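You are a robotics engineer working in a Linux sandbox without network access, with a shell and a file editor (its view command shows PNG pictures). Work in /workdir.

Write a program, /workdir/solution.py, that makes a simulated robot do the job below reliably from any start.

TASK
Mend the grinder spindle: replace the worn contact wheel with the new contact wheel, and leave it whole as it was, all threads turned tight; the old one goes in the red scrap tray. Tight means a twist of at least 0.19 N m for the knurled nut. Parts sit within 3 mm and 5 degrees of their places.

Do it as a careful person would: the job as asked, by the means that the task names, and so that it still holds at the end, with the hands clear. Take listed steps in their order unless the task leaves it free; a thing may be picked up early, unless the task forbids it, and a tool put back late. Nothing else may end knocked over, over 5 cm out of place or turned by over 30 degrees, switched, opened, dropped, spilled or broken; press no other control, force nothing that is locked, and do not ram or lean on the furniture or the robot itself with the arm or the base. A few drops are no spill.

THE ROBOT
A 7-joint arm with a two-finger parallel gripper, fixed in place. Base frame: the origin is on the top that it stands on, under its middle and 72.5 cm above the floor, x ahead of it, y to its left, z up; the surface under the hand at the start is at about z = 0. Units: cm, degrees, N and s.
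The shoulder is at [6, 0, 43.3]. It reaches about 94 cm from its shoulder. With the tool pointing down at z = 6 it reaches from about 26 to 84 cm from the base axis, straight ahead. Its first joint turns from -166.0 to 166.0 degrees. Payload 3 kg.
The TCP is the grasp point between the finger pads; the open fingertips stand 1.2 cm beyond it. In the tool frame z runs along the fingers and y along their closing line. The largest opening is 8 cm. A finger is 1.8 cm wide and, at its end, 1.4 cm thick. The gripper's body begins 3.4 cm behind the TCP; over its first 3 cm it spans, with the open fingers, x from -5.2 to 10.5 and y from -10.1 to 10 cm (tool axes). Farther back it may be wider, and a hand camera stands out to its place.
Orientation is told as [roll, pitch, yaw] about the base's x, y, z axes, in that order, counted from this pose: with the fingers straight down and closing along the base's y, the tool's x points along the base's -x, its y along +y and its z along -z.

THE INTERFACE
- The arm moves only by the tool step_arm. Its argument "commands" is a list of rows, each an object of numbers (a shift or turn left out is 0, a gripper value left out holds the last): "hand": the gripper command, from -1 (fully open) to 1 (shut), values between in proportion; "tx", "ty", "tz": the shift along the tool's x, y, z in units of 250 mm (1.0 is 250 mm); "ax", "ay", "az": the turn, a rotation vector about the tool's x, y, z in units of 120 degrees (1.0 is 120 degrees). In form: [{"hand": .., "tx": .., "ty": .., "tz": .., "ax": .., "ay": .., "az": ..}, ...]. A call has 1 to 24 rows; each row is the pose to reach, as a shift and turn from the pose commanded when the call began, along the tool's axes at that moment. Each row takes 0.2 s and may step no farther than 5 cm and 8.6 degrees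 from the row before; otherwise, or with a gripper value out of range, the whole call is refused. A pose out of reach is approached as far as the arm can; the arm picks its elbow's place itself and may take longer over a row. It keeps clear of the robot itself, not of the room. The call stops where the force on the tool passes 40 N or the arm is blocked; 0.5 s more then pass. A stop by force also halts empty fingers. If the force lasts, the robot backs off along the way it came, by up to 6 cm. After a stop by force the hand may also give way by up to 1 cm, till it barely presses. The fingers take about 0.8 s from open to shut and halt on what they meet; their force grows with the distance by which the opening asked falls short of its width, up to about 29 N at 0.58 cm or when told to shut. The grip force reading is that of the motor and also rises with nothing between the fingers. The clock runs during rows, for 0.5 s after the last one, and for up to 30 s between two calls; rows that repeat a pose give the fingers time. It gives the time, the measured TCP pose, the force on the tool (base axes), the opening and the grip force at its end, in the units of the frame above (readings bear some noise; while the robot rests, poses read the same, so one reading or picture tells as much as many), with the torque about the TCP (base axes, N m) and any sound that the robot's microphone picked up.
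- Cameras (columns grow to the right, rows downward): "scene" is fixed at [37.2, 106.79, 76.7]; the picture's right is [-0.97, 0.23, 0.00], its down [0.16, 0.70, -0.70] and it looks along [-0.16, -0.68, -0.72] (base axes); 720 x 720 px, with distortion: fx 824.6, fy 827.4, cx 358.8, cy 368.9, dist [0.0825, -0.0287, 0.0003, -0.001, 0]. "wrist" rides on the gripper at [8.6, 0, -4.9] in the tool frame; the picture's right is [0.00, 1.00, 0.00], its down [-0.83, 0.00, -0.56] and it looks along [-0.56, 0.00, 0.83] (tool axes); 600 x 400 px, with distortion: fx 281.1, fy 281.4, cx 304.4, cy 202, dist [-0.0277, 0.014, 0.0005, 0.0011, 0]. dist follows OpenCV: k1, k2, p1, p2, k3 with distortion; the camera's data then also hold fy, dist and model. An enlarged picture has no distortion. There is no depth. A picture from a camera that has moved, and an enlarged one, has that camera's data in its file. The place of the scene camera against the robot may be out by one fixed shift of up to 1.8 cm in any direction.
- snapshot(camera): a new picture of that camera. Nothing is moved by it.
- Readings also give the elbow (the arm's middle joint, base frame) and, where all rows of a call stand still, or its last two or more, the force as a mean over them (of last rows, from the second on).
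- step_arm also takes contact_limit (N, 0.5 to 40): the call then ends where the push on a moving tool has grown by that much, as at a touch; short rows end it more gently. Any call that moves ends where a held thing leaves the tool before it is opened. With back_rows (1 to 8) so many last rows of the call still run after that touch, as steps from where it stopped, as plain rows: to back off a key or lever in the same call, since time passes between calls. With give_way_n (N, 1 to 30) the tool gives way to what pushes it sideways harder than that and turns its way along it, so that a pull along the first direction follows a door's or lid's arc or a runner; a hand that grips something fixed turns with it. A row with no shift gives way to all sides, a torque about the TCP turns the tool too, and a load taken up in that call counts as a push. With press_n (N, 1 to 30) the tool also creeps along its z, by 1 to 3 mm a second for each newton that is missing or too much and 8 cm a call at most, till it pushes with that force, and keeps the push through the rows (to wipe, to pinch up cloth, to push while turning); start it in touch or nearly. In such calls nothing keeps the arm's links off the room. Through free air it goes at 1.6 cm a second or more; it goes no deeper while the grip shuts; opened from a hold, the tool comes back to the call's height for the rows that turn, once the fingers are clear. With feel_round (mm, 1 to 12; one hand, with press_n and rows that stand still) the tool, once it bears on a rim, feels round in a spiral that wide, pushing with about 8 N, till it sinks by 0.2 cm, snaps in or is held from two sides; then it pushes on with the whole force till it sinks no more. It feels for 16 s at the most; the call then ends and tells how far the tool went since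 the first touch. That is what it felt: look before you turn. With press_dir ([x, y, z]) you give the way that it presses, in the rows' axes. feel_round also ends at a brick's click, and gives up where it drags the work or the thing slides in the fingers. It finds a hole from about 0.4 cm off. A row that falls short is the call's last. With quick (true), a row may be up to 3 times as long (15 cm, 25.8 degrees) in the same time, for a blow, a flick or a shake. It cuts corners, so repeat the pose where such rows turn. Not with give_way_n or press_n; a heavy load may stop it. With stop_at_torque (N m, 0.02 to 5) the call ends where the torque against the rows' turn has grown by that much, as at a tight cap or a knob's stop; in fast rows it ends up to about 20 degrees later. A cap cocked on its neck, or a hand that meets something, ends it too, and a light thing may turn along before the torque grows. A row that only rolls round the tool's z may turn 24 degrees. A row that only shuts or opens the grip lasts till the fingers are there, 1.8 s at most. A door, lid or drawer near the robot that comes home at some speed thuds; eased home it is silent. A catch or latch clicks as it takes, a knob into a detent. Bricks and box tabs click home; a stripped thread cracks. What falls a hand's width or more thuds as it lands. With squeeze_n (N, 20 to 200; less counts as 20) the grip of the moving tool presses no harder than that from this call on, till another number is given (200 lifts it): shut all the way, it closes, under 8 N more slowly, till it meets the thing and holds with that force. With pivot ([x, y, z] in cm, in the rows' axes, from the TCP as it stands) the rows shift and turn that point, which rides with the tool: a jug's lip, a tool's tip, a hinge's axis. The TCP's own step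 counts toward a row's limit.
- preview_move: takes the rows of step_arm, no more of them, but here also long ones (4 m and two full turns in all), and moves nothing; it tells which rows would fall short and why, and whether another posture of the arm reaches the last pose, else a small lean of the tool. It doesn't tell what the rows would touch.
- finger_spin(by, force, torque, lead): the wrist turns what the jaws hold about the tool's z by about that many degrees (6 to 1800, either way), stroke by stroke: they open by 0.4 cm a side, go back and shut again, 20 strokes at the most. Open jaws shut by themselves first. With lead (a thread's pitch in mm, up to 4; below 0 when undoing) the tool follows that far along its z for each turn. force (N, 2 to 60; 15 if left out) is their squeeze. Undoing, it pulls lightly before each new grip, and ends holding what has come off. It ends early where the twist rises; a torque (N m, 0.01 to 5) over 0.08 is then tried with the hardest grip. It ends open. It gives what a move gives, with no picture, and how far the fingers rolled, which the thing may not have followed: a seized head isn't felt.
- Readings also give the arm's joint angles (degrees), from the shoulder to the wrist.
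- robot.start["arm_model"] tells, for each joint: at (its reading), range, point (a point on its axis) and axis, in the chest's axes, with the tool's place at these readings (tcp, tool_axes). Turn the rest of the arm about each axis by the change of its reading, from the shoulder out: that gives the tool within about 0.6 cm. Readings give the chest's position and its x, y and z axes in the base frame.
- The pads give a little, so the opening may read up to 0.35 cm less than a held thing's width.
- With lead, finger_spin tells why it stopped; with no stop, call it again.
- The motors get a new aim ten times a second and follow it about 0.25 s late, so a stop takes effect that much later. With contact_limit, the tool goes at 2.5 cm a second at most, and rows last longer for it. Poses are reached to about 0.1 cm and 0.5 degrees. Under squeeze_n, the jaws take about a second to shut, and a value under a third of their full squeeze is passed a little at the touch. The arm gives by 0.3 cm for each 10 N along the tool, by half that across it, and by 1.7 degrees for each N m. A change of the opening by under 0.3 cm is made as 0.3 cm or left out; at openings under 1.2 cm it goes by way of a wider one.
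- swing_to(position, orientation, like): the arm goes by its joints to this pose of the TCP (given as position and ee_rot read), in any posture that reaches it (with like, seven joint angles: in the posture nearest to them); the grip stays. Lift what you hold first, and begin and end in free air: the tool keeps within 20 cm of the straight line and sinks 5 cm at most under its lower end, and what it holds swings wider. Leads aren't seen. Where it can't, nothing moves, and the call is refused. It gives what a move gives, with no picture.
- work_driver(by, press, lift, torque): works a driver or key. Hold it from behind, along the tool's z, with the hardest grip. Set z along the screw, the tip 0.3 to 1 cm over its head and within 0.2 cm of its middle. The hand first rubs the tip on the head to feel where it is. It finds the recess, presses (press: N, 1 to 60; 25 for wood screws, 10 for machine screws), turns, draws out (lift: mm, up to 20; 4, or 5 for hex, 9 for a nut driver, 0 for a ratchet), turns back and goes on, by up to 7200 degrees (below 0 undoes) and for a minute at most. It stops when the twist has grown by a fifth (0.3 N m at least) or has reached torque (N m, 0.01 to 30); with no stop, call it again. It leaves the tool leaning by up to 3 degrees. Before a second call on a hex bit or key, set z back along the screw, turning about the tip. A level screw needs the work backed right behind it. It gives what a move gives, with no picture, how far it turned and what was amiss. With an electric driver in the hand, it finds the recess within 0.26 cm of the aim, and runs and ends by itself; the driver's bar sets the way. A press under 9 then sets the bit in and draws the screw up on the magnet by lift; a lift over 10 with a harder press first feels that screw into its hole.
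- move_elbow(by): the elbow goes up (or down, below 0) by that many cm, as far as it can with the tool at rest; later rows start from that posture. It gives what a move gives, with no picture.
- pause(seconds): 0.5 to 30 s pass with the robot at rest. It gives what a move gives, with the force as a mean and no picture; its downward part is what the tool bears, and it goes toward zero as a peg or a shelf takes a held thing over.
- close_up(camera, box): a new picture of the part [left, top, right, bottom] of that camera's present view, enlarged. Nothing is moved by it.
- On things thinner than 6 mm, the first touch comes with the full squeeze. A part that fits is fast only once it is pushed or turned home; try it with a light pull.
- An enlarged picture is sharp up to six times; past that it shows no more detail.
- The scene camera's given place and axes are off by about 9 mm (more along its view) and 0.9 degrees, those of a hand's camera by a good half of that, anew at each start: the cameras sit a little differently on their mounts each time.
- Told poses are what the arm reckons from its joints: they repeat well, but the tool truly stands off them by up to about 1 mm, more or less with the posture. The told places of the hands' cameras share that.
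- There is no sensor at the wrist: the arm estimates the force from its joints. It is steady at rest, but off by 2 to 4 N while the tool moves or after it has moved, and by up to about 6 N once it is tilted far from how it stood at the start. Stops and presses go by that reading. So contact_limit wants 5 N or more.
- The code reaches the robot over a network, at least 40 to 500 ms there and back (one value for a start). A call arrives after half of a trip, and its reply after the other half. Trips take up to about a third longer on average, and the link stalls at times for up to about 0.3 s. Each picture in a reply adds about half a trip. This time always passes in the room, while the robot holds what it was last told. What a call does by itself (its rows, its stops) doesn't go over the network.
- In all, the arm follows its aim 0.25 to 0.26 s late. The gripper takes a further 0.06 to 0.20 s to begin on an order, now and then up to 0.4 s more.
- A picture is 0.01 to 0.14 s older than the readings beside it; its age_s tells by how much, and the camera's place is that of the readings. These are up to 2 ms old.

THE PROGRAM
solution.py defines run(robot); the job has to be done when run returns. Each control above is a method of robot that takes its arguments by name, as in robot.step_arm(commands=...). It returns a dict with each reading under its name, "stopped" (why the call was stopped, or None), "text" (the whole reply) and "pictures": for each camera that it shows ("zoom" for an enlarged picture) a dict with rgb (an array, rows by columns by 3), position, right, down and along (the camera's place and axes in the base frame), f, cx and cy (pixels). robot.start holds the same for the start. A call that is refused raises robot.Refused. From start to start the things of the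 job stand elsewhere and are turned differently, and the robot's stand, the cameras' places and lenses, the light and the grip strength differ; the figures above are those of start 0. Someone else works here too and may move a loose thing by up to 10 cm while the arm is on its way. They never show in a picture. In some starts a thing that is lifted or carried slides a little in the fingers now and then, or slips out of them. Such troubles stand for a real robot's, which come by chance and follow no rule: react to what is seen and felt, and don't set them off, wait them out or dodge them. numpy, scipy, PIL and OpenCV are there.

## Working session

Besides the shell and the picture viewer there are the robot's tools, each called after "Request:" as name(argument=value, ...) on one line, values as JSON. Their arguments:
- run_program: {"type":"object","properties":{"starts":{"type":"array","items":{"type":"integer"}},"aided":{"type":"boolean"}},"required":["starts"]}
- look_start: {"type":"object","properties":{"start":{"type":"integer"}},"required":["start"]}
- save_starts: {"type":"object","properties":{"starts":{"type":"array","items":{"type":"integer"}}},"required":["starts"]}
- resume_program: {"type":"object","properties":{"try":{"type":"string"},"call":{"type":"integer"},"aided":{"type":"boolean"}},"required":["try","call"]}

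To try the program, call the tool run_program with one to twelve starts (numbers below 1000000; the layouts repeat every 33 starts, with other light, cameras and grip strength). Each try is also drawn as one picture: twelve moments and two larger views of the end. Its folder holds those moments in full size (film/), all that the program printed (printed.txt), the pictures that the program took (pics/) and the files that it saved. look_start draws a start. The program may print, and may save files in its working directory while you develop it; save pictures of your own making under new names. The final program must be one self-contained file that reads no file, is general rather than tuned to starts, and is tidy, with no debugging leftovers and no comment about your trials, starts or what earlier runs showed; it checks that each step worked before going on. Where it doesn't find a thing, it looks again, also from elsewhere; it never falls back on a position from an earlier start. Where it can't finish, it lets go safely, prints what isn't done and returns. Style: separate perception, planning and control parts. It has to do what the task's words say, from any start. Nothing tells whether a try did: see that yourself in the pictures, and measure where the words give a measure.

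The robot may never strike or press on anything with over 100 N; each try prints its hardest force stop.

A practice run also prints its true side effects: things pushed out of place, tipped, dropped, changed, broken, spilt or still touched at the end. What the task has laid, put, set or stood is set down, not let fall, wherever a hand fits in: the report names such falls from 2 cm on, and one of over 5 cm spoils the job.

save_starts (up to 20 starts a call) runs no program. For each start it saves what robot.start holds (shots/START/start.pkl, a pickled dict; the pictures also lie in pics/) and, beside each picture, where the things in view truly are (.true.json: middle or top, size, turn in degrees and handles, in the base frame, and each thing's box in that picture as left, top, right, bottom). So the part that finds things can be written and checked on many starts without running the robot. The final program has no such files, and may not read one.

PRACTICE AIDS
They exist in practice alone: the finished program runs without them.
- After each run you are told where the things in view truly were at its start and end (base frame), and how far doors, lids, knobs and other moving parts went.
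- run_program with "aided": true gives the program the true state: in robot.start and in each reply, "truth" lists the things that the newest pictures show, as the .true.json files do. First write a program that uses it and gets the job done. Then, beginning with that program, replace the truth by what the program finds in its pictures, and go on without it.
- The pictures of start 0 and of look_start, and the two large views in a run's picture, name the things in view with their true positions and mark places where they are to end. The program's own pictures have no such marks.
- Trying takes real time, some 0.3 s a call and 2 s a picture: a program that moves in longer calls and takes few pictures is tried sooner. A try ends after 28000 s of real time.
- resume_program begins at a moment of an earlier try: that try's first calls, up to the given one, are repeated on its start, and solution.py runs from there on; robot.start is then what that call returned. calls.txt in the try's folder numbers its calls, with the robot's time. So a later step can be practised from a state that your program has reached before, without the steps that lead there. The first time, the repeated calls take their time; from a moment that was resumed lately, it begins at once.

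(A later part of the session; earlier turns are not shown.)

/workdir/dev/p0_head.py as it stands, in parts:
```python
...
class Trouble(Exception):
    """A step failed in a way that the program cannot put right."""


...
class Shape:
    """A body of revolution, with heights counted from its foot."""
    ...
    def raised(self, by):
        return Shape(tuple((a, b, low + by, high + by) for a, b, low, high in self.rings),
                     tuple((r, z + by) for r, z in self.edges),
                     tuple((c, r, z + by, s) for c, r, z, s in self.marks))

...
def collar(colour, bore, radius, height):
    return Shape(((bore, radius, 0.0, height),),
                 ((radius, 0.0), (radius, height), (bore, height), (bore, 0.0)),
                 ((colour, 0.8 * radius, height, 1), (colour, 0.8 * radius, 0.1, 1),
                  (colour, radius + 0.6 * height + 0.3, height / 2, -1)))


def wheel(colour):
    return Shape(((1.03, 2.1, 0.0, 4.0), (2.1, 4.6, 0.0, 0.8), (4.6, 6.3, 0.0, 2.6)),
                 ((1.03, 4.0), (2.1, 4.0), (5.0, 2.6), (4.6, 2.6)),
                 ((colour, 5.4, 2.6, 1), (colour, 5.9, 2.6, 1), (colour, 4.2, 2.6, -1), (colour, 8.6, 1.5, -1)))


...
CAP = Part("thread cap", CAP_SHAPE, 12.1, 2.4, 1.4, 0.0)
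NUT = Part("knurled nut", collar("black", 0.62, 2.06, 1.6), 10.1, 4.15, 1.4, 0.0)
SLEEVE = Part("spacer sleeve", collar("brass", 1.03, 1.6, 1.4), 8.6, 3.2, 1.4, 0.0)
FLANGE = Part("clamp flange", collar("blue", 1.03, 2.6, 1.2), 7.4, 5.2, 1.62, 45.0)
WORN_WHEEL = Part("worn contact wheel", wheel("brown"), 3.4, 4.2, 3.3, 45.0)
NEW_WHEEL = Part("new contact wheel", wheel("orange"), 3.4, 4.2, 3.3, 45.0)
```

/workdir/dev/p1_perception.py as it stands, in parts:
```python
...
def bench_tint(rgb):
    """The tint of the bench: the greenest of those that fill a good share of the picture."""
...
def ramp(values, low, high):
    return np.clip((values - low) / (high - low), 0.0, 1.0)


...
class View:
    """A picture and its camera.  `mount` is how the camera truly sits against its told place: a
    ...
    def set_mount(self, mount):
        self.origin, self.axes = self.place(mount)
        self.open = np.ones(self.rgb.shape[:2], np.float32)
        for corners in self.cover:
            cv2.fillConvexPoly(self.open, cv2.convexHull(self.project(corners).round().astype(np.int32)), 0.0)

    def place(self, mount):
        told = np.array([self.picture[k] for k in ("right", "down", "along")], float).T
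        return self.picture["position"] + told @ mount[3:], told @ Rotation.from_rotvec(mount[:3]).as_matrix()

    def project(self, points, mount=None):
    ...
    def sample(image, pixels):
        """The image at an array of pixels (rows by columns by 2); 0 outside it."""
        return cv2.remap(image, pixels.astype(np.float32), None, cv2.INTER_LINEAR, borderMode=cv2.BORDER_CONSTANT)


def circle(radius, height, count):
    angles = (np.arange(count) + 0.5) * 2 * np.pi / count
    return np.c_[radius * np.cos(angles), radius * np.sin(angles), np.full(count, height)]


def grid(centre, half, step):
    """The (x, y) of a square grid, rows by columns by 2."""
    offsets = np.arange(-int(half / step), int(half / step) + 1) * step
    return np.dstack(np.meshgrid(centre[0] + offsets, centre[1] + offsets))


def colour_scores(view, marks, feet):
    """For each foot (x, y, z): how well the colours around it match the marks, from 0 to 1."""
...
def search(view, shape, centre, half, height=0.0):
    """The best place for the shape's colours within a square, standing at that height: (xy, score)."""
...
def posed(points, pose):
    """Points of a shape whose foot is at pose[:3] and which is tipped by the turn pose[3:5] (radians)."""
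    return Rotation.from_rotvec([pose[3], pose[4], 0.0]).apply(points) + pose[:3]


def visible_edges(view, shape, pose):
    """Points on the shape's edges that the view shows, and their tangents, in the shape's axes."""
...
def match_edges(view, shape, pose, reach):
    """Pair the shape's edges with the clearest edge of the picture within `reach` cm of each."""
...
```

```bash
cd /workdir; python3 - <<'EOF'
s=open('dev/p0_head.py').read()
s=s.replace('''    return Shape(((1.03, 2.1, 0.0, 4.0), (2.1, 4.6, 0.0, 0.8), (4.6, 6.3, 0.0, 2.6)),
                 ((1.03, 4.0), (2.1, 4.0), (5.0, 2.6), (4.6, 2.6)),
                 ((colour, 5.4, 2.6, 1), (colour, 5.9, 2.6, 1), (colour, 4.2, 2.6, -1), (colour, 8.6, 1.5, -1)))''',
'''    return Shape(((1.025, 2.1, 0.0, 4.0), (2.1, 4.8, 0.0, 0.8), (4.8, 6.5, 0.0, 2.5)),
                 ((1.025, 4.0), (2.1, 4.0), (5.2, 2.5), (4.8, 2.5)),
                 ((colour, 5.5, 2.5, 1), (colour, 5.95, 2.5, 1), (colour, 4.4, 2.5, -1), (colour, 8.6, 1.5, -1)))''')
s=s.replace('collar("black", 0.62, 2.06, 1.6), 10.1, 4.15','collar("black", 0.64, 2.1, 1.6), 10.08, 4.2').replace('1.03, 1.6','1.025, 1.6').replace('1.03, 2.6','1.025, 2.6')
s=s.replace('''    """A step failed in a way that the program cannot put right."""
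''','''    """The job cannot be finished."""


class Setback(Trouble):
    """A step failed, and may be tried again."""
''')
s+='''
STACK = (WORN_WHEEL, FLANGE, SLEEVE, NUT, CAP)      # from the bottom up

STUD_TOP = 13.05
SHAFT = Shape(((0.0, 1.0, 0.0, 9.5), (0.0, 0.6, 9.5, 12.9)), ((0.5, STUD_TOP),), ())
THREAD_PITCH_MM = 1.75
THREAD_START = 11.15            # the nut's foot, where it meets its thread
NUT_TORQUE = 0.32               # N m asked for
NUT_TORQUE_LEAST = 0.23         # N m that will do where the fingers slip before that
TRAY = Shape(((0.0, 13.0, 0.0, 3.0),), (),
             (("red", 3.0, 0.4, 1), ("red", 7.0, 0.4, 1), ("red", 9.0, 2.9, 1), ("red", 15.5, 1.5, -1)))
TRAY_FLOOR = 0.4

SHOULDER = np.array([6.0, 0.0, 43.3])
STAND_CORNERS = np.array([[-24.0, -13.0], [13.0, 21.0]])    # the plate that the robot stands on
STAND_TOP = 10.0
TOOL_DOWN = np.diag([-1.0, 1.0, -1.0])
CARRY_HEIGHT = 17.8             # of the TCP: whatever it holds clears the stud
LOOKOUT_HEIGHT = 34.0           # of the TCP: the hand clears all that stands on the bench


def spindle_with(parts):
    return sum((part.shape.raised(part.seat) for part in parts), SHAFT)


def tool_axes(yaw, lean):
    """The tool's axes with its camera side raised by `lean`; at yaw 0 the camera is on the -x side."""
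    return (Rotation.from_euler("z", yaw, degrees=True).as_matrix() @ TOOL_DOWN
            @ Rotation.from_euler("y", lean, degrees=True).as_matrix())


def heading(yaw):
    return np.array([np.cos(np.radians(yaw)), np.sin(np.radians(yaw))])


def bearing(xy):
    """The direction in which a place lies from the arm's first joint."""
    return float(np.degrees(np.arctan2(xy[1] - SHOULDER[1], xy[0] - SHOULDER[0])))


def finger_boxes(opening, margin=0.0):
    """The corners of boxes that hold the fingers, in tool axes."""
    pieces = (((1.25 + margin, 0.0, 1.45), (-0.65 - margin, 0.0, 1.45)),
              ((-0.65, 0.9, 1.6), (-2.2, 1.5, 2.7)), ((-2.0, 0.8, 2.8), (-3.4, 0.8, 2.8)))
    return [np.array([(x, side * (opening / 2 + y), z) for z, inner, outer in piece
                      for y in (inner - margin, outer + margin) for x in (-0.95 - margin, 0.95 + margin)])
            for piece in pieces for side in (-1, 1)]
'''
open('dev/p0_head.py','w').write(s)

s=open('dev/p1_perception.py').read()
a=s.index('    "black"'); b=s.index('}\n',a)
s=s[:a]+'''    "black": lambda r, b, v: (np.maximum(ramp(v, 0.35, 0.15) * ramp(r + b, 0.1, 0.2), ramp(v, -0.8, -1.1))
                              * ramp(abs(r - b), 0.3, 0.2) * ramp(r, 0.45, 0.35)),
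'''+s[b:]
s+='''

UPRIGHT = np.eye(5)[:3] * 0.4       # the freedom of a thing that stands level


def calibrate(views, shape, poses):
    """From views of one fixed shape, and where each puts it: the camera's mount and the shape's foot."""
    def misses(x):
        return np.concatenate([m.weights * m.misses(np.r_[x[6:], 0, 0], x[:6]) / (span / 4) for m in matches]
                              + [x[:3] / 0.003, x[3:6] / 0.2, x[8:] / 0.01])

    x = np.r_[np.zeros(6), np.mean(poses, axis=0)[:2], 0.0]
    for span in (0.12, 0.25, 0.12, 0.07):
        matches = [m for m in (match_edges(v, shape, p, span) for v, p in zip(views, poses)) if m]
        x = least_squares(misses, x, loss="soft_l1", x_scale="jac", max_nfev=25).x
        poses = [np.r_[x[6:], 0, 0]] * len(views)
        for view in views:
            view.set_mount(x[:6])
    agreement = min(np.mean((np.abs(m.misses(poses[0])) < 0.08) * m.weights) for m in matches)
    return x[:6], x[6:], float(agreement)


def fit_held(view, part, tcp, yaw):
    """The pose of a part between the fingers, and how well it fits.  It may have slid or rocked."""
    ahead, across = np.r_[heading(yaw), 0.0], np.r_[heading(yaw + 90), 0.0]
    freedom = np.array([[*ahead * 0.4, 0, 0], [*across * 0.1, 0, 0], [0, 0, 0.4, 0, 0],
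                        [0, 0, 0, *across[:2] * 0.1], [0, 0, 0, *ahead[:2] * 0.005]])
    tries = sorted(((out, down, rock) for out in (0, -0.4, 0.4) for down in (0, 0.45, 0.9) for rock in (0, -0.25, 0.25)),
                   key=np.count_nonzero)
    best = (None, 0.0)
    for out, down, rock in tries:
        foot = tcp + Rotation.from_rotvec(across * rock).apply([0, 0, -part.grip - down]) + ahead * out
        fit = fit_shape(view, part.shape, [*foot, *across[:2] * rock], freedom, reach=0.3)
        best = max(best, fit, key=lambda f: f[1])
        if best[1] > 0.75:
            break
    return best


class Eyes:
    """Takes pictures and turns them into views."""

    def __init__(self, robot, arm):
        self.robot, self.arm = robot, arm
        self.mount = np.zeros(6)
        self.margin = 0.6           # around the fingers' outline, while the mount is not known
        self.bench = None
        told = robot.start["pictures"]["wrist"]
        self.lens = dict(told, position=arm.axes.T @ (told["position"] - arm.position),
                         **{k: arm.axes.T @ told[k] for k in ("right", "down", "along")})

    def scene(self):
        picture = self.robot.snapshot(camera="scene")["pictures"]["scene"]
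        return View(picture, bench_tint(picture["rgb"]))

    def wide(self):
        """The hand camera's whole picture.  The first one has to show a good deal of the bench."""
        picture = self.robot.snapshot(camera="wrist")["pictures"]["wrist"]
        if self.bench is None:
            self.bench = bench_tint(picture["rgb"])
        return self.hand_view(picture)

    def close(self, foot, shape, spare=0.8):
        """The hand camera's picture, enlarged around a shape that is expected at that place."""
        outline = np.vstack([circle(outer + spare, z, 16) for _, outer, low, high in shape.rings
                             for z in (low - spare, high + spare)]) + foot
        pixels = View(self.lens, self.bench, self.mount).project((outline - self.arm.position) @ self.arm.axes)
        size = np.array(self.lens["rgb"].shape[1::-1])
        low, high = np.clip(pixels.min(axis=0), 0, size), np.clip(pixels.max(axis=0), 0, size)
        half = size / 2 * np.clip(((high - low) / size).max(), 0.3, 1.0)
        middle = np.clip((low + high) / 2, half, size - half)
        box = [int(v) for v in (*(middle - half), *(middle + half))]
        return self.hand_view(self.robot.close_up(camera="wrist", box=box)["pictures"]["zoom"])

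    def hand_view(self, picture):
        cover = [self.arm.position + box @ self.arm.axes.T for box in finger_boxes(self.arm.opening, self.margin)]
        return View(picture, self.bench, self.mount, cover)
'''
open('dev/p1_perception.py','w').write(s)
EOF
cat > dev/p2_planning.py <<'EOF'


# ======================================================================================
# Planning
# ======================================================================================

def hand_points(opening):
    """Points on the outside of the hand and the wrist, in tool axes."""
    body = [(x, y, z) for x in (-2.2, 2.2) for y in np.linspace(-10.3, 10.3, 9) for z in (-3.4, -9.8)]
    box = [(-5.3, y, z) for y in (-1.7, 1.7) for z in (-4.4, -8.3)]
    camera = [(x, y, z) for x, z in ((9.5, -4.8), (11.0, -6.9), (7.6, -6.2)) for y in (-1.2, 1.2)]
    wrist = [circle(r, z, 12) for r, z in ((8.0, -12.0), (6.0, -17.0), (7.0, -22.0), (6.0, -28.0))]
    return np.vstack([*finger_boxes(opening), body, box, camera, *wrist])


def from_stand(xy):
    """The level offsets of places from the nearest point of the robot's plate."""
    return xy - np.clip(xy, *STAND_CORNERS)


class Bench:
    """What stands on the bench.  Whatever was never seen as bare bench, and is no known thing,
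    counts as a wall as high as a leaflet."""
    HALF = 70
    WALL_HEIGHT = 28.0

    def __init__(self, spindle):
        self.spindle = spindle
        self.cells = grid(spindle, self.HALF, 1.0)
        self.bare = np.zeros(self.cells.shape[:2], bool)
        self.low = np.linalg.norm(from_stand(self.cells), axis=2) < 2.0
        self.things = {}
        self.note("spindle", spindle, Shape(((0, 7.5, 0, 6.0), (0, 2.7, 0, 14.2)), (), ()))

    def note(self, name, xy, shape):
        self.things[name] = (np.array(xy, float), shape)
        self.low |= np.linalg.norm(self.cells - xy, axis=2) < shape.radius + 3.0

    def forget(self, name):
        self.things.pop(name, None)

    def add_view(self, view):
        pixels = view.project(np.dstack([self.cells, np.zeros(self.bare.shape)]))
        self.bare |= view.sample(view.colour("bench") * view.open, pixels) > 0.5

    def distance_map(self, free):
        free = cv2.medianBlur(free.astype(np.uint8), 3)
        return cv2.distanceTransform(free, cv2.DIST_L2, 5) - cv2.distanceTransform(1 - free, cv2.DIST_L2, 5)

    def at(self, image, xy):
        index = np.clip(np.round(xy - self.cells[0, 0]).astype(int), 0, 2 * self.HALF)
        return image[index[..., 1], index[..., 0]]

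    def clearance(self, points, ignore):
        """For each set of points (sets by points by 3): how near it comes to anything."""
        xy, z = points[..., :2], points[..., 2]
        gaps = [np.maximum(self.at(self.distance_map(self.bare | self.low), xy) - 1.0, z - self.WALL_HEIGHT),
                np.maximum(np.linalg.norm(from_stand(xy), axis=-1), z - STAND_TOP),
                np.linalg.norm(xy - SHOULDER[:2], axis=-1) - 9.0]
        for name, (middle, shape) in self.things.items():
            if name not in ignore:
                gaps += [np.maximum(np.linalg.norm(xy - middle, axis=-1) - radius, z - top)
                         for _, radius, _, top in shape.rings]
        return np.min(gaps, axis=0).min(axis=-1)

    def yaws(self, tcp, lean, opening, ignore):
        """The yaws at which the hand can come straight down to that place, the best first."""
        turns = np.arange(-80, 161, 10)
        axes = np.array([tool_axes(bearing(tcp) + turn, lean) for turn in turns])
        room = self.clearance(tcp + hand_points(opening) @ axes.transpose(0, 2, 1), ignore)
        stretch = np.linalg.norm(tcp - 21.0 * axes[:, :, 2] - SHOULDER, axis=1)
        cost = 0.015 * np.abs(turns) + 2.0 * np.maximum(3.0 - room, 0) + 0.3 * np.maximum(stretch - 68.0, 0)
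        return [bearing(tcp) + turns[k] for k in np.argsort(cost) if room[k] > 0.3]

    def parking_places(self, part, opening):
        """Bare places where the part can be left and fetched again, the best first."""
        places = self.cells[::2, ::2].reshape(-1, 2)
        reach = np.linalg.norm(places - SHOULDER[:2], axis=1)
        good = (self.at(self.distance_map(self.bare), places) > 8.0) & (reach > 32.0) & (reach < 62.0)
        for name, (middle, shape) in self.things.items():
            if name != part.name:
                good &= np.linalg.norm(places - middle, axis=1) > shape.radius + part.shape.radius + 5.0
        places = places[good]
        hands = np.array([[*xy, part.grip] + hand_points(opening) @ tool_axes(bearing(xy), part.lean).T
                          for xy in places]).reshape(len(places), -1, 3)
        cost = np.linalg.norm(places - self.spindle, axis=1) + 8.0 * np.maximum(2.5 - self.clearance(hands, [part.name]), 0)
        return places[np.argsort(cost)]


def clear_of_stand(xy, radius):
    """The nearest place from which a disc can be lifted past the robot's plate."""
    offset = from_stand(xy)
    distance = np.linalg.norm(offset)
    if distance < 0.1:
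        offset, distance = heading(bearing(xy)), 1.0
    return xy + offset / distance * max(radius + 1.5 - distance, 0.0)
EOF
cat > dev/p3_control.py <<'EOF'


# ======================================================================================
# Control
# ======================================================================================

class Arm:
    """Moves the tool to a place, a yaw and a lean.  The yaw is not wrapped, so that the wrist is
    always wound back the way it came."""
    ROWS_PER_CALL = 20

    def __init__(self, robot):
        self.robot = robot
        self.reading = robot.start
        self.shut = False
        self.anchor()

    @property
    def position(self):
        return np.array(self.reading["position"], float)

    @property
    def axes(self):
        return Rotation.from_euler("xyz", self.reading["ee_rot"], degrees=True).as_matrix() @ TOOL_DOWN

    @property
    def opening(self):
        return self.reading["gripper_width"]

    @property
    def holding(self):
        return self.shut and self.opening > 0.5

    def anchor(self):
        """Take the measured pose for the commanded one."""
        self.aim, self.aim_axes = self.position, self.axes
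        x, y, z = self.aim_axes.T
        wound = bearing(self.aim) - self.reading["joint angles"][6]
        self.yaw = wound + (np.degrees(np.arctan2(-y[0], y[1])) - wound + 180.0) % 360.0 - 180.0
        self.lean = float(np.degrees(np.arctan2(x[2], -z[2])))

    def rows(self, way):
        rows = []
        for *point, yaw, lean in way:
            shift = self.aim_axes.T @ (point - self.aim) / 25.0
            turn = Rotation.from_matrix(self.aim_axes.T @ tool_axes(yaw, lean)).as_rotvec(degrees=True) / 120.0
            rows.append(dict(zip(("tx", "ty", "tz", "ax", "ay", "az"), map(float, (*shift, *turn)))))
        return rows

    def move(self, point, yaw=None, lean=None, step=3.5, turn=7.5, touch=None):
        """Move in a straight line, by `step` cm and `turn` degrees a row at most.  With `touch` (N) the
        move ends at a push that strong.  Tells whether it went all the way."""
        begin = np.array([*self.aim, self.yaw, self.lean])
        change = np.array([*point, self.yaw if yaw is None else yaw, self.lean if lean is None else lean]) - begin
        count = int(np.ceil(max(1, np.linalg.norm(change[:3]) / step, np.linalg.norm(change[3:]) / turn)))
        shares = np.ones(count) if touch or count == 1 else np.r_[0.5, np.ones(count - 1), 0.5, 0.2]
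        way = begin + change * (np.cumsum(shares) / shares.sum())[:, None]
        guard = {"contact_limit": touch} if touch else {}
        for first in range(0, len(way), self.ROWS_PER_CALL):
            rows = way[first:first + self.ROWS_PER_CALL]
            self.reading = self.robot.step_arm(commands=self.rows(rows), **guard)
            if "row's line" in (self.reading["stopped"] or "") and change[:3].any():
                line = change[:3] / np.linalg.norm(change[:3])
                self.aim = self.aim + line * (line @ (self.position - self.aim))
                return False
            if self.reading["stopped"] or np.linalg.norm(self.position - rows[-1, :3]) > 1.0:
                self.anchor()
                return False
            self.aim, (self.yaw, self.lean) = rows[-1, :3], rows[-1, 3:]
            self.aim_axes = tool_axes(self.yaw, self.lean)
        return True

    def go(self, point, yaw=None, lean=None, **how):
        """A move that has to go all the way, and must not lose what is held."""
        held = self.holding
        if not self.move(point, yaw, lean, **how):
            raise Setback(f"the arm did not get there ({self.reading['stopped'] or 'out of reach'})")
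        if held and not self.holding:
            raise Setback("the part slipped out of the fingers")

    def settle(self, point, yaw, lean):
        """Go to a pose in free air, and take out what the arm is off by."""
        point = np.asarray(point, float)
        for _ in range(3):
            if np.linalg.norm(self.aim - point) > 0.005 or (yaw, lean) != (self.yaw, self.lean):
                self.go(point, yaw, lean, step=1.5)
            turned = Rotation.from_matrix(self.axes.T @ tool_axes(yaw, lean)).magnitude()
            if np.linalg.norm(self.position - point) < 0.06 and turned < np.radians(0.4):
                return
            self.anchor()
        self.go(point, yaw, lean, step=1.5)

    def rise(self, height=CARRY_HEIGHT, **how):
        if self.aim[2] < height - 0.1:
            self.go([*self.aim[:2], height], **how)

    def travel(self, point, yaw, lean):
        """Go up to carrying height, across, and down to the point."""
        speed = {"step": 2.5, "turn": 6.0} if self.holding else {}
        if np.linalg.norm(self.aim[:2] - point[:2]) > 1.5 or abs(yaw - self.yaw) + abs(lean - self.lean) > 4.0:
            self.rise(max(CARRY_HEIGHT, point[2]), **speed)
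            self.go([*point[:2], self.aim[2]], yaw, lean, **speed)
        if np.linalg.norm(self.aim - point) > 0.005:
            self.go(point, yaw, lean, **speed)
        self.settle(point, yaw, lean)

    def reaches(self, point, yaw, lean):
        above = np.array([*point[:2], max(CARRY_HEIGHT, point[2]), yaw, lean])
        begin = np.array([*self.aim[:2], max(CARRY_HEIGHT, self.aim[2]), self.yaw, self.lean])
        way = [*np.linspace(begin, above, 5), np.array([*point, yaw, lean])]
        return "fall short" not in self.robot.preview_move(commands=self.rows(way))["text"]

    def open(self, opening):
        if self.shut or abs(self.opening - opening) > 0.3:
            self.reading = self.robot.step_arm(commands=[{"hand": 1.0 - opening / 4.0}])
        self.shut = False

    def close(self):
        self.reading = self.robot.step_arm(commands=[{"hand": 1.0}])
        self.shut = True

    def spin(self, degrees, torque=None):
        """Turn what is between the fingers along the nut's thread.  Tells why it stopped early."""
        limit = {"torque": torque} if torque else {}
        self.reading = self.robot.finger_spin(by=degrees, lead=float(np.sign(degrees) * THREAD_PITCH_MM), **limit)
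        self.shut = self.reading["grip_force"] > 3.0
        self.anchor()
        return self.reading["stopped"] or ""
EOF
cat > dev/p4_job.py <<'EOF'


# ======================================================================================
# The job
# ======================================================================================

def opening_for(part):
    return min(part.width + 2.2, 7.8)


class Job:
    def __init__(self, robot):
        self.arm = Arm(robot)
        self.eyes = Eyes(robot, self.arm)
        self.fitted = list(STACK)       # the parts that are on the spindle
        self.places = {}                # where each loose thing was last seen
        self.spindle = self.bench = None

    # ---- finding things ----

    def look_out(self, xy):
        """The hand camera's wide view from high above a place."""
        reach = np.clip(np.linalg.norm(xy - SHOULDER[:2]), 34.0, 56.0)
        self.arm.rise(LOOKOUT_HEIGHT)
        begin = bearing(self.arm.aim)
        for yaw in np.linspace(begin, bearing(xy), int(abs(bearing(xy) - begin) / 50) + 2)[1:]:
            self.arm.go([*SHOULDER[:2] + reach * heading(yaw), LOOKOUT_HEIGHT], yaw, 30.0)
        view = self.eyes.wide()
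        if self.bench:
            self.bench.add_view(view)
        return view

    def find_spindle(self):
        shape = spindle_with(STACK)
        for turn in (0, 45, -45, 90, -90):
            guess, score = search(self.eyes.scene(), shape, SHOULDER[:2], 70)
            if score < 0.3 or turn:
                guess = SHOULDER[:2] + 45.0 * heading(turn)
            view = self.look_out(guess)
            xy, score = search(view, shape, guess, 30)
            if score > 0.35:
                return xy, view
            self.eyes.bench = None
        raise Trouble("the spindle is nowhere to be seen")

    def survey(self):
        """Find the spindle, learn the hand camera's mount from views of it, and map the bench."""
        self.arm.open(8.0)
        xy, overview = self.find_spindle()
        shape, yaw = spindle_with(STACK), bearing(xy)
        wide, views, poses = [overview], [], []
        for turn, lean, height in ((0, 45, 19.0), (130, 0, 18.5), (-60, 0, 18.5), (0, 0, 18.5)):
            self.arm.travel([*xy, height], yaw + turn, lean)
            view = self.eyes.close([*xy, 0.0], shape, spare=0.5)
            pose, quality = fit_shape(view, shape, [*search(view, shape, xy, 3)[0], 0, 0, 0], UPRIGHT, reach=0.5)
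            wide.append(self.eyes.wide())
            if quality > 0.3:
                views.append(view)
                poses.append(pose)
        if len(views) < 3:
            raise Setback("the spindle could not be measured")
        mount, foot, agreement = calibrate(views, shape, poses)
        if agreement < 0.35:
            raise Setback("the views of the spindle do not agree")
        self.eyes.mount, self.eyes.margin, self.spindle = mount, 0.1, foot[:2]
        self.bench = Bench(self.spindle)
        for view in wide:
            view.set_mount(mount)
            self.bench.add_view(view)
        self.seek("tray", TRAY, wide)
        self.seek(NEW_WHEEL.name, NEW_WHEEL.shape, wide)

    def remember(self, name, xy, shape):
        self.places[name] = xy
        self.bench.note(name, xy, shape)

    def seek(self, name, shape, views=()):
        """Look for a loose thing: in the views given, then from above where it was, then all around."""
        around = self.places.get(name, self.spindle)
        half = 22 if name in self.places else 45
        lookouts = [around] + [around + 20.0 * heading(bearing(around) + turn) for turn in (90, -90, 0, 180)]
        for lookout in [None] * bool(views) + lookouts:
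            looks = views if lookout is None else [self.look_out(lookout)]
            xy, score = max((search(view, shape, around, half) for view in looks), key=lambda found: found[1])
            if score > 0.55:
                self.remember(name, xy, shape)
                return xy
        raise Trouble(f"the {name} is nowhere to be seen")

    def measure(self, part, xy):
        """The exact place of a part that stands on the bench near there, or None."""
        view = self.eyes.close([*xy, 0.0], part.shape, spare=1.5)
        xy, score = search(view, part.shape, xy, 2.5)
        if score < 0.4:
            return None
        pose, quality = fit_shape(view, part.shape, [*xy, 0, 0, 0], UPRIGHT * [[1], [1], [0.02]])
        return pose[:2] if quality > 0.5 else None

    def height_on_spindle(self, part, expected):
        """With the hand above the spindle: the height of the part's foot on it, or None."""
        shape = Shape(part.shape.rings + SHAFT.raised(-expected).rings, part.shape.edges, part.shape.marks)
        view = self.eyes.close([*self.spindle, expected], part.shape, spare=1.2)
        fits = [fit_shape(view, shape, [*self.spindle, expected + rise, 0, 0], UPRIGHT * [[0.05], [0.05], [1]])
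                for rise in (0.0, 0.5, 1.0, -0.5)]
        pose, quality = max(fits, key=lambda fit: fit[1])
        colour = colour_scores(view, [mark for mark in part.shape.marks if mark[3] > 0], pose[None, :3])[0]
        if quality < 0.4 or colour < 0.4 or np.linalg.norm(pose[:2] - self.spindle) > 0.3:
            return None
        return pose[2]

    def held_pose(self, part):
        """Where the held part's foot is from the TCP, and by how many degrees it has rocked."""
        view = self.eyes.close(self.arm.position - [0, 0, part.grip], part.shape)
        pose, quality = fit_held(view, part, self.arm.position, self.arm.yaw)
        if quality < 0.4:
            raise Setback(f"the {part.name} does not sit in the fingers as it should")
        return pose[:3] - self.arm.position, float(np.degrees(pose[3:] @ heading(self.arm.yaw + 90)))

    # ---- handling ----

    def choose_yaw(self, part, tcp, ignore):
        for yaw in self.bench.yaws(np.array(tcp), part.lean, opening_for(part), [part.name, *ignore])[:12]:
            if self.arm.reaches(tcp, yaw, part.lean):
                return yaw
        raise Trouble(f"the hand finds no room for the {part.name}")

    def hover(self, part):
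        """Bring the hand above the spindle, turned as it is for that part."""
        yaw = self.choose_yaw(part, [*self.spindle, part.seat + part.grip], ["spindle"])
        self.arm.travel([*self.spindle, CARRY_HEIGHT], yaw, part.lean)

    def reach_for(self, part, foot):
        """Lower the open fingers around a part."""
        arm = self.arm
        arm.open(opening_for(part))
        arm.go([*foot[:2], min(arm.aim[2], foot[2] + part.shape.height + 2.5)], step=2.0)
        arm.go([*foot[:2], foot[2] + part.grip], step=0.4, touch=8.0)

    def grasp(self, part, foot):
        self.reach_for(part, foot)
        self.arm.close()
        if abs(self.arm.opening - part.width + 0.1) > 0.35:
            self.arm.open(opening_for(part))
            raise Setback(f"the fingers missed the {part.name}")

    def let_go(self, part):
        self.arm.open(opening_for(part))
        self.arm.rise(self.arm.aim[2] + 2.0, step=1.0)
        self.arm.rise()

    def undo_nut(self, height):
        """Spin the nut off its thread; it stays in the fingers."""
        self.grasp(NUT, [*self.spindle, height - 0.15])
        for _ in range(8):
            if "come off" in self.arm.spin(-1440) and self.arm.holding:
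                return
        raise Setback("the nut does not come off")

    def take_off(self, part):
        self.hover(part)
        height = self.height_on_spindle(part, part.seat)
        if height is None:
            self.fitted.remove(part)
            raise Setback(f"the {part.name} is not on the spindle")
        if part is NUT and height < THREAD_START + 0.2:
            self.undo_nut(height)
        else:
            self.grasp(part, [*self.spindle, height if abs(height - part.seat) > 0.25 else part.seat])
        self.arm.rise(STUD_TOP + part.grip + 0.5, step=0.5, touch=18.0)
        self.arm.rise(step=1.5)
        self.fitted.remove(part)

    def pick_up(self, part):
        """Take a part from the bench, wherever it has got to."""
        xy = self.places[part.name]
        for _ in range(5):
            yaw = self.choose_yaw(part, [*xy, part.grip], [])
            self.arm.open(8.0)
            self.arm.travel([*xy, part.grip + part.shape.radius + 3.0], yaw, part.lean)
            seen = self.measure(part, xy)
            if seen is None:
                xy = self.seek(part.name, part.shape, [self.eyes.wide()])
                continue
            moved, xy = np.linalg.norm(seen - xy), seen
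            self.remember(part.name, xy, part.shape)
            if moved < 1.5:
                break
        else:
            raise Trouble(f"the {part.name} does not stand where it can be gripped")
        self.arm.settle([*xy, self.arm.aim[2]], yaw, part.lean)
        self.grasp(part, [*xy, 0.0])
        self.bench.forget(part.name)
        clear = clear_of_stand(xy, part.shape.radius)
        if np.linalg.norm(clear - xy) > 0.1:
            self.arm.rise(part.grip + 1.0, step=0.5)
            self.arm.go([*clear, self.arm.aim[2]], step=1.0)

    def set_down(self, part, floor):
        """Lower the held part onto what is below it and let go.  Gives the place of its foot."""
        arm = self.arm
        offset, rock = self.held_pose(part)
        level = floor - offset[2]
        sag = part.shape.radius * abs(np.sin(np.radians(rock)))
        arm.go([*arm.aim[:2], min(arm.aim[2], level + sag + (3.5 if floor else 1.0))], step=2.0)
        arm.move([*arm.aim[:2], max(level - 0.15, floor + 1.3)], step=0.25, touch=6.0)
        if arm.position[2] > level + sag + 0.6:
            raise Setback(f"something is in the way of the {part.name}")
        xy = arm.position[:2] + offset[:2]
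        self.let_go(part)
        return xy

    def is_bare(self, xy, radius):
        view = self.eyes.wide()
        self.bench.add_view(view)
        pixels = view.project(np.vstack([circle(r, 0.0, 24) for r in np.linspace(0.5, radius, 6)]) + [*xy, 0.0])[None]
        seen = view.sample(view.open, pixels) > 0.99
        return (view.sample(view.colour("bench"), pixels)[seen] < 0.3).sum() <= 2

    def park(self, part):
        """Leave the held part on a bare place of the bench."""
        taken = []
        for xy in self.bench.parking_places(part, opening_for(part)):
            if any(np.linalg.norm(xy - other) < 6.0 for other in taken):
                continue
            yaw = self.choose_yaw(part, [*xy, part.grip], [])
            self.arm.travel([*xy, part.grip + 7.0], yaw, part.lean)
            self.remember(part.name, self.set_down(part, 0.0), part.shape)
            return
        raise Trouble(f"there is no room on the bench for the {part.name}")

    def scrap(self, part):
        """Lay the held wheel in the tray."""
        xy = self.places["tray"]
        yaw = self.choose_yaw(part, [*xy, TRAY_FLOOR + part.grip], ["tray"])
        self.arm.travel([*xy, 10.0], yaw, part.lean)
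        self.places[part.name] = self.set_down(part, TRAY_FLOOR)

    def put_on(self, part):
        """Slide the held part down the spindle, as far as it goes."""
        arm = self.arm
        self.hover(part)
        offset, rock = self.held_pose(part)
        if abs(rock) > 4.0:
            raise Setback(f"the {part.name} has rocked in the fingers")
        over = self.spindle - offset[:2]
        arm.settle([*over, STUD_TOP + 0.6 - offset[2]], arm.yaw, arm.lean)
        rest = THREAD_START if part is NUT else part.seat
        arm.move([*over, rest + 0.6 - offset[2]], step=0.35, touch=9.0)
        if arm.position[2] + offset[2] < rest + 0.8:
            arm.move([*over, rest - 0.25 - offset[2]], step=0.15, touch=7.0)
        if not arm.holding or arm.position[2] + offset[2] > rest + 0.25:
            raise Setback(f"the {part.name} did not go down the spindle")
        self.fitted.append(part)
        if part is NUT:
            self.run_nut_down()
        self.let_go(part)

    def run_nut_down(self):
        for _ in range(5):
            if "torque asked" in self.arm.spin(1080, NUT_TORQUE):
                return

    # ---- the steps ----

    def remove(self, part, dispose):
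        self.take_off(part)
        dispose(part)

    def install(self, part):
        self.pick_up(part)
        self.put_on(part)
        self.hover(part)
        height = self.height_on_spindle(part, part.seat)
        if height is None or abs(height - part.seat) > 0.25:
            raise Setback(f"the {part.name} is not seated")

    def mend(self):
        self.survey()
        for part in (CAP, NUT, SLEEVE, FLANGE):
            self.remove(part, self.park)
        self.remove(WORN_WHEEL, self.scrap)
        for part in (NEW_WHEEL, FLANGE, SLEEVE, NUT, CAP):
            self.install(part)
        self.arm.rise(25.0)


def run(robot):
    Job(robot).mend()
EOF
cat > dev/hooks.py <<'EOF'


# ---------------- practice-only logging ----------------
import pickle as _pk, functools as _ft, time as _time
np.set_printoptions(precision=2, suppress=True, linewidth=200)
_S = {'n': 0, 'truth': None, 'job': None}
def _fmt(v):
    if isinstance(v, (Part,)): return v.name
    if isinstance(v, (Shape, View, Job, Arm, Eyes)) or callable(v): return '.'
    if isinstance(v, (tuple, list)): return '(' + ','.join(_fmt(x) for x in v) + ')'
    if isinstance(v, (float, np.floating)): return f'{v:.2f}'
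    return str(v)
def _trace(cls, name, truth=False):
    f = getattr(cls, name)
    @_ft.wraps(f)
    def g(self, *a, **k):
        arm = _S['job'].arm
        try:
            r = f(self, *a, **k)
        except Exception as e:
            print(f"{arm.reading['clock']:6.1f} {name}{_fmt(a)} !! {e}"); raise
        t = ''
        if truth and _S['truth'] and a and isinstance(a[0], Part):
            x = [x for x in _S['truth'] if x['name'] == a[0].name]
            if x: t = f" TRUE {x[0]['centre'][:2]} z{x[0]['foot_top_z'][0]} tilt {x[0]['tilt']}"
        print(f"{arm.reading['clock']:6.1f} {name}{_fmt(a)} -> {_fmt(r)} @{arm.position} w{arm.opening} q{_S.get('q', 0):.2f}{t}")
        return r
    setattr(cls, name, g)
_init = Job.__init__
def _new_init(self, robot):
    class R:
        def __getattr__(s, k):
            v = getattr(robot, k)
            if k in ('start', 'Refused'): return v
            def call(**kw):
                r = v(**kw)
                if r.get('truth'): _S['truth'] = r['truth']
                extra = [l for l in r['text'].split('\n') if l.startswith(('sound', 'heard', 'microphone')) or 'thud' in l or 'crack' in l or 'click' in l]
                if r.get('stopped') or extra or k == 'finger_spin':
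                    print(f"   [{k} {r.get('clock')} {r.get('position')} F{r.get('contact_force')} w{r.get('gripper_width')} roll {r.get('fingers rolled')} {(r.get('stopped') or '')[:70]} {extra or ''}]")
                return r
            return call
    _S['job'] = self
    _init(self, R())
Job.__init__ = _new_init
_hv = Eyes.hand_view
def _new_hv(self, picture):
    _S['n'] += 1
    _pk.dump(dict(pic=picture, reading={k: v for k, v in self.arm.reading.items() if k != 'pictures'}, truth=_S['truth'], mount=self.mount, bench=self.bench,
                  yaw=self.arm.yaw), open(f"v{_S['n']:03d}.pkl", 'wb'))
    return _hv(self, picture)
Eyes.hand_view = _new_hv
_fs = fit_shape
def fit_shape(*a, **k):
    r = _fs(*a, **k)
    if _S.get('qn') != _S['n']: _S['q'] = 0; _S['qn'] = _S['n']
    _S['q'] = max(_S['q'], r[1]); return r
_cal = calibrate
def calibrate(views, shape, poses):
    r = _cal(views, shape, poses); print('calib rot', np.degrees(r[0][:3]), 'shift', r[0][3:], 'foot', r[1], 'agree', round(r[2], 2), 'n', len(views)); return r
for _n in ('measure', 'height_on_spindle', 'held_pose'): _trace(Job, _n, True)
for _n in ('seek', 'choose_yaw', 'grasp', 'set_down', 'put_on', 'find_spindle'): _trace(Job, _n)
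EOF
cat > dev/build.sh <<'EOF'
#!/bin/bash
cd /workdir/dev; cat p0_head.py p1_perception.py p2_planning.py p3_control.py p4_job.py > ../solution.py
[ "$1" = final ] || cat hooks.py >> ../solution.py
[ -n "$2" ] && cat $2 >> ../solution.py
cd ..; python3 -c "import runpy; runpy.run_path('solution.py')"
EOF
chmod +x dev/build.sh; dev/build.sh
cat > dev/tools.py <<'EOF'
import pickle,glob,json,sys
for f in ('p0_head','p1_perception','p2_planning'): exec(open(f'/workdir/dev/{f}.py').read())
np.set_printoptions(precision=3,suppress=True,linewidth=200)
def load(path,bench=None,mount=None,margin=.1):
    d=pickle.load(open(path,'rb')); r=d['reading']
    R=Rotation.from_euler('xyz',r['ee_rot'],degrees=True).as_matrix()@TOOL_DOWN; p=np.array(r['position'])
    v=View(d['pic'],d['bench'] if bench is None else bench,d['mount'] if mount is None else mount,[p+b@R.T for b in finger_boxes(r['gripper_width'],margin)]); v.d=d; v.tcp=p; v.R=R
    return v
def draw(view,shape=None,pose=None,k=2):
    im=cv2.resize(np.clip((view.picture['rgb']/255.)**.7*255*(0.7+0.3*view.open[...,None]),0,255).astype('uint8'),None,fx=k,fy=k,interpolation=cv2.INTER_CUBIC)
    if shape:
        p,_=visible_edges(view,shape,np.array(pose))
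        if len(p):
            for u in view.project(posed(p,np.array(pose))): cv2.circle(im,(int((u[0]+.5)*k),int((u[1]+.5)*k)),2,(0,255,0),-1)
    return im
def sheet(ims,cols,path='/tmp/a.png',w=600):
    ims=[cv2.resize(i,(w,w*2//3),interpolation=cv2.INTER_AREA) for i in ims]
    while len(ims)%cols: ims.append(ims[0]*0)
    cv2.imwrite(path,np.vstack([np.hstack(ims[k:k+cols]) for k in range(0,len(ims),cols)])[...,::-1])
EOF
cat > /tmp/s.py <<'EOF'
exec(open('/workdir/dev/tools.py').read())
for i in range(33):
    p=pickle.load(open(f'/workdir/shots/{i}/start.pkl','rb'))['pictures']['scene']; t={x['name']:x for x in json.load(open(f'/workdir/shots/{i}/pics/000_scene.true.json'))['things'][::-1]}
    v=View(p,bench_tint(p['rgb'])); o=[]
    for n,sh in (('worn contact wheel',spindle_with(STACK)),('new contact wheel',NEW_WHEEL.shape),('red scrap tray',TRAY)):
        xy,s=search(v,sh,SHOULDER[:2] if n[0]!='r' else xy0,70); 
        if n[0]=='w': xy0=xy
        o.append(f"{np.linalg.norm(xy-t[n].get('centre',t[n].get('top'))[:2]):4.1f} {s:.2f}")
    print(i,' | '.join(o),end='    ' if i%3<2 else '\n')
EOF
time python3 /tmp/s.py
```

```text
0  3.6 0.64 |  4.2 0.80 |  2.3 1.00    1  1.8 0.66 |  1.8 0.93 |  1.5 1.00    2  1.8 0.63 |  2.4 0.91 |  0.6 1.00
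3  2.1 0.62 |  2.6 0.63 |  1.2 1.00    4  0.9 0.60 |  0.9 0.97 |  1.8 1.00    5  1.3 0.59 |  1.4 0.74 |  1.2 1.00
6  1.5 0.58 |  1.8 1.00 |  2.3 1.00    7  0.9 0.62 |  0.6 1.00 |  1.0 1.00    8  2.1 0.60 |  3.5 0.56 |  1.5 1.00
9  0.5 0.64 |  0.4 0.98 |  0.4 1.00    10  3.6 0.66 |  4.2 0.73 |  2.0 1.00    11  1.0 0.67 |  0.8 0.98 |  1.5 1.00
12  2.1 0.67 |  2.3 0.99 |  1.9 1.00    13  2.2 0.66 |  2.7 0.79 |  1.3 1.00    14  1.6 0.65 |  2.1 1.00 |  1.4 1.00
15  1.8 0.65 |  1.9 0.93 |  1.7 1.00    16  2.7 0.64 |  3.9 0.67 |  2.3 1.00    17  1.8 0.65 |  2.2 0.97 |  0.8 1.00
18  0.7 0.60 |  0.5 1.00 |  0.9 1.00    19  3.5 0.63 |  4.2 0.70 |  2.2 1.00    20  2.4 0.63 |  3.0 0.82 |  1.7 1.00
21  3.0 0.67 |  3.6 0.93 |  2.1 1.00    22  1.6 0.58 |  1.4 0.97 |  1.9 1.00    23  3.8 0.64 |  3.8 0.77 |  3.6 1.00
24  1.1 0.64 |  0.9 1.00 |  1.6 1.00    25  4.4 0.62 |  5.9 0.58 |  2.7 1.00    26  2.0 0.63 |  2.3 0.97 |  2.4 1.00
27  4.9 0.63 |  5.6 0.79 |  4.0 1.00    28  2.4 0.68 |  3.3 0.93 |  1.9 1.00    29  1.7 0.61 |  1.4 0.69 |  2.5 1.00
30  1.7 0.61 |  2.3 0.92 |  1.1 1.00    31  5.4 0.60 |  5.8 0.50 |  4.5 1.00    32  3.6 0.64 |  4.7 0.66 |  2.6 1.00
real	0m27.790s
user	0m26.304s
sys	0m2.264s
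```

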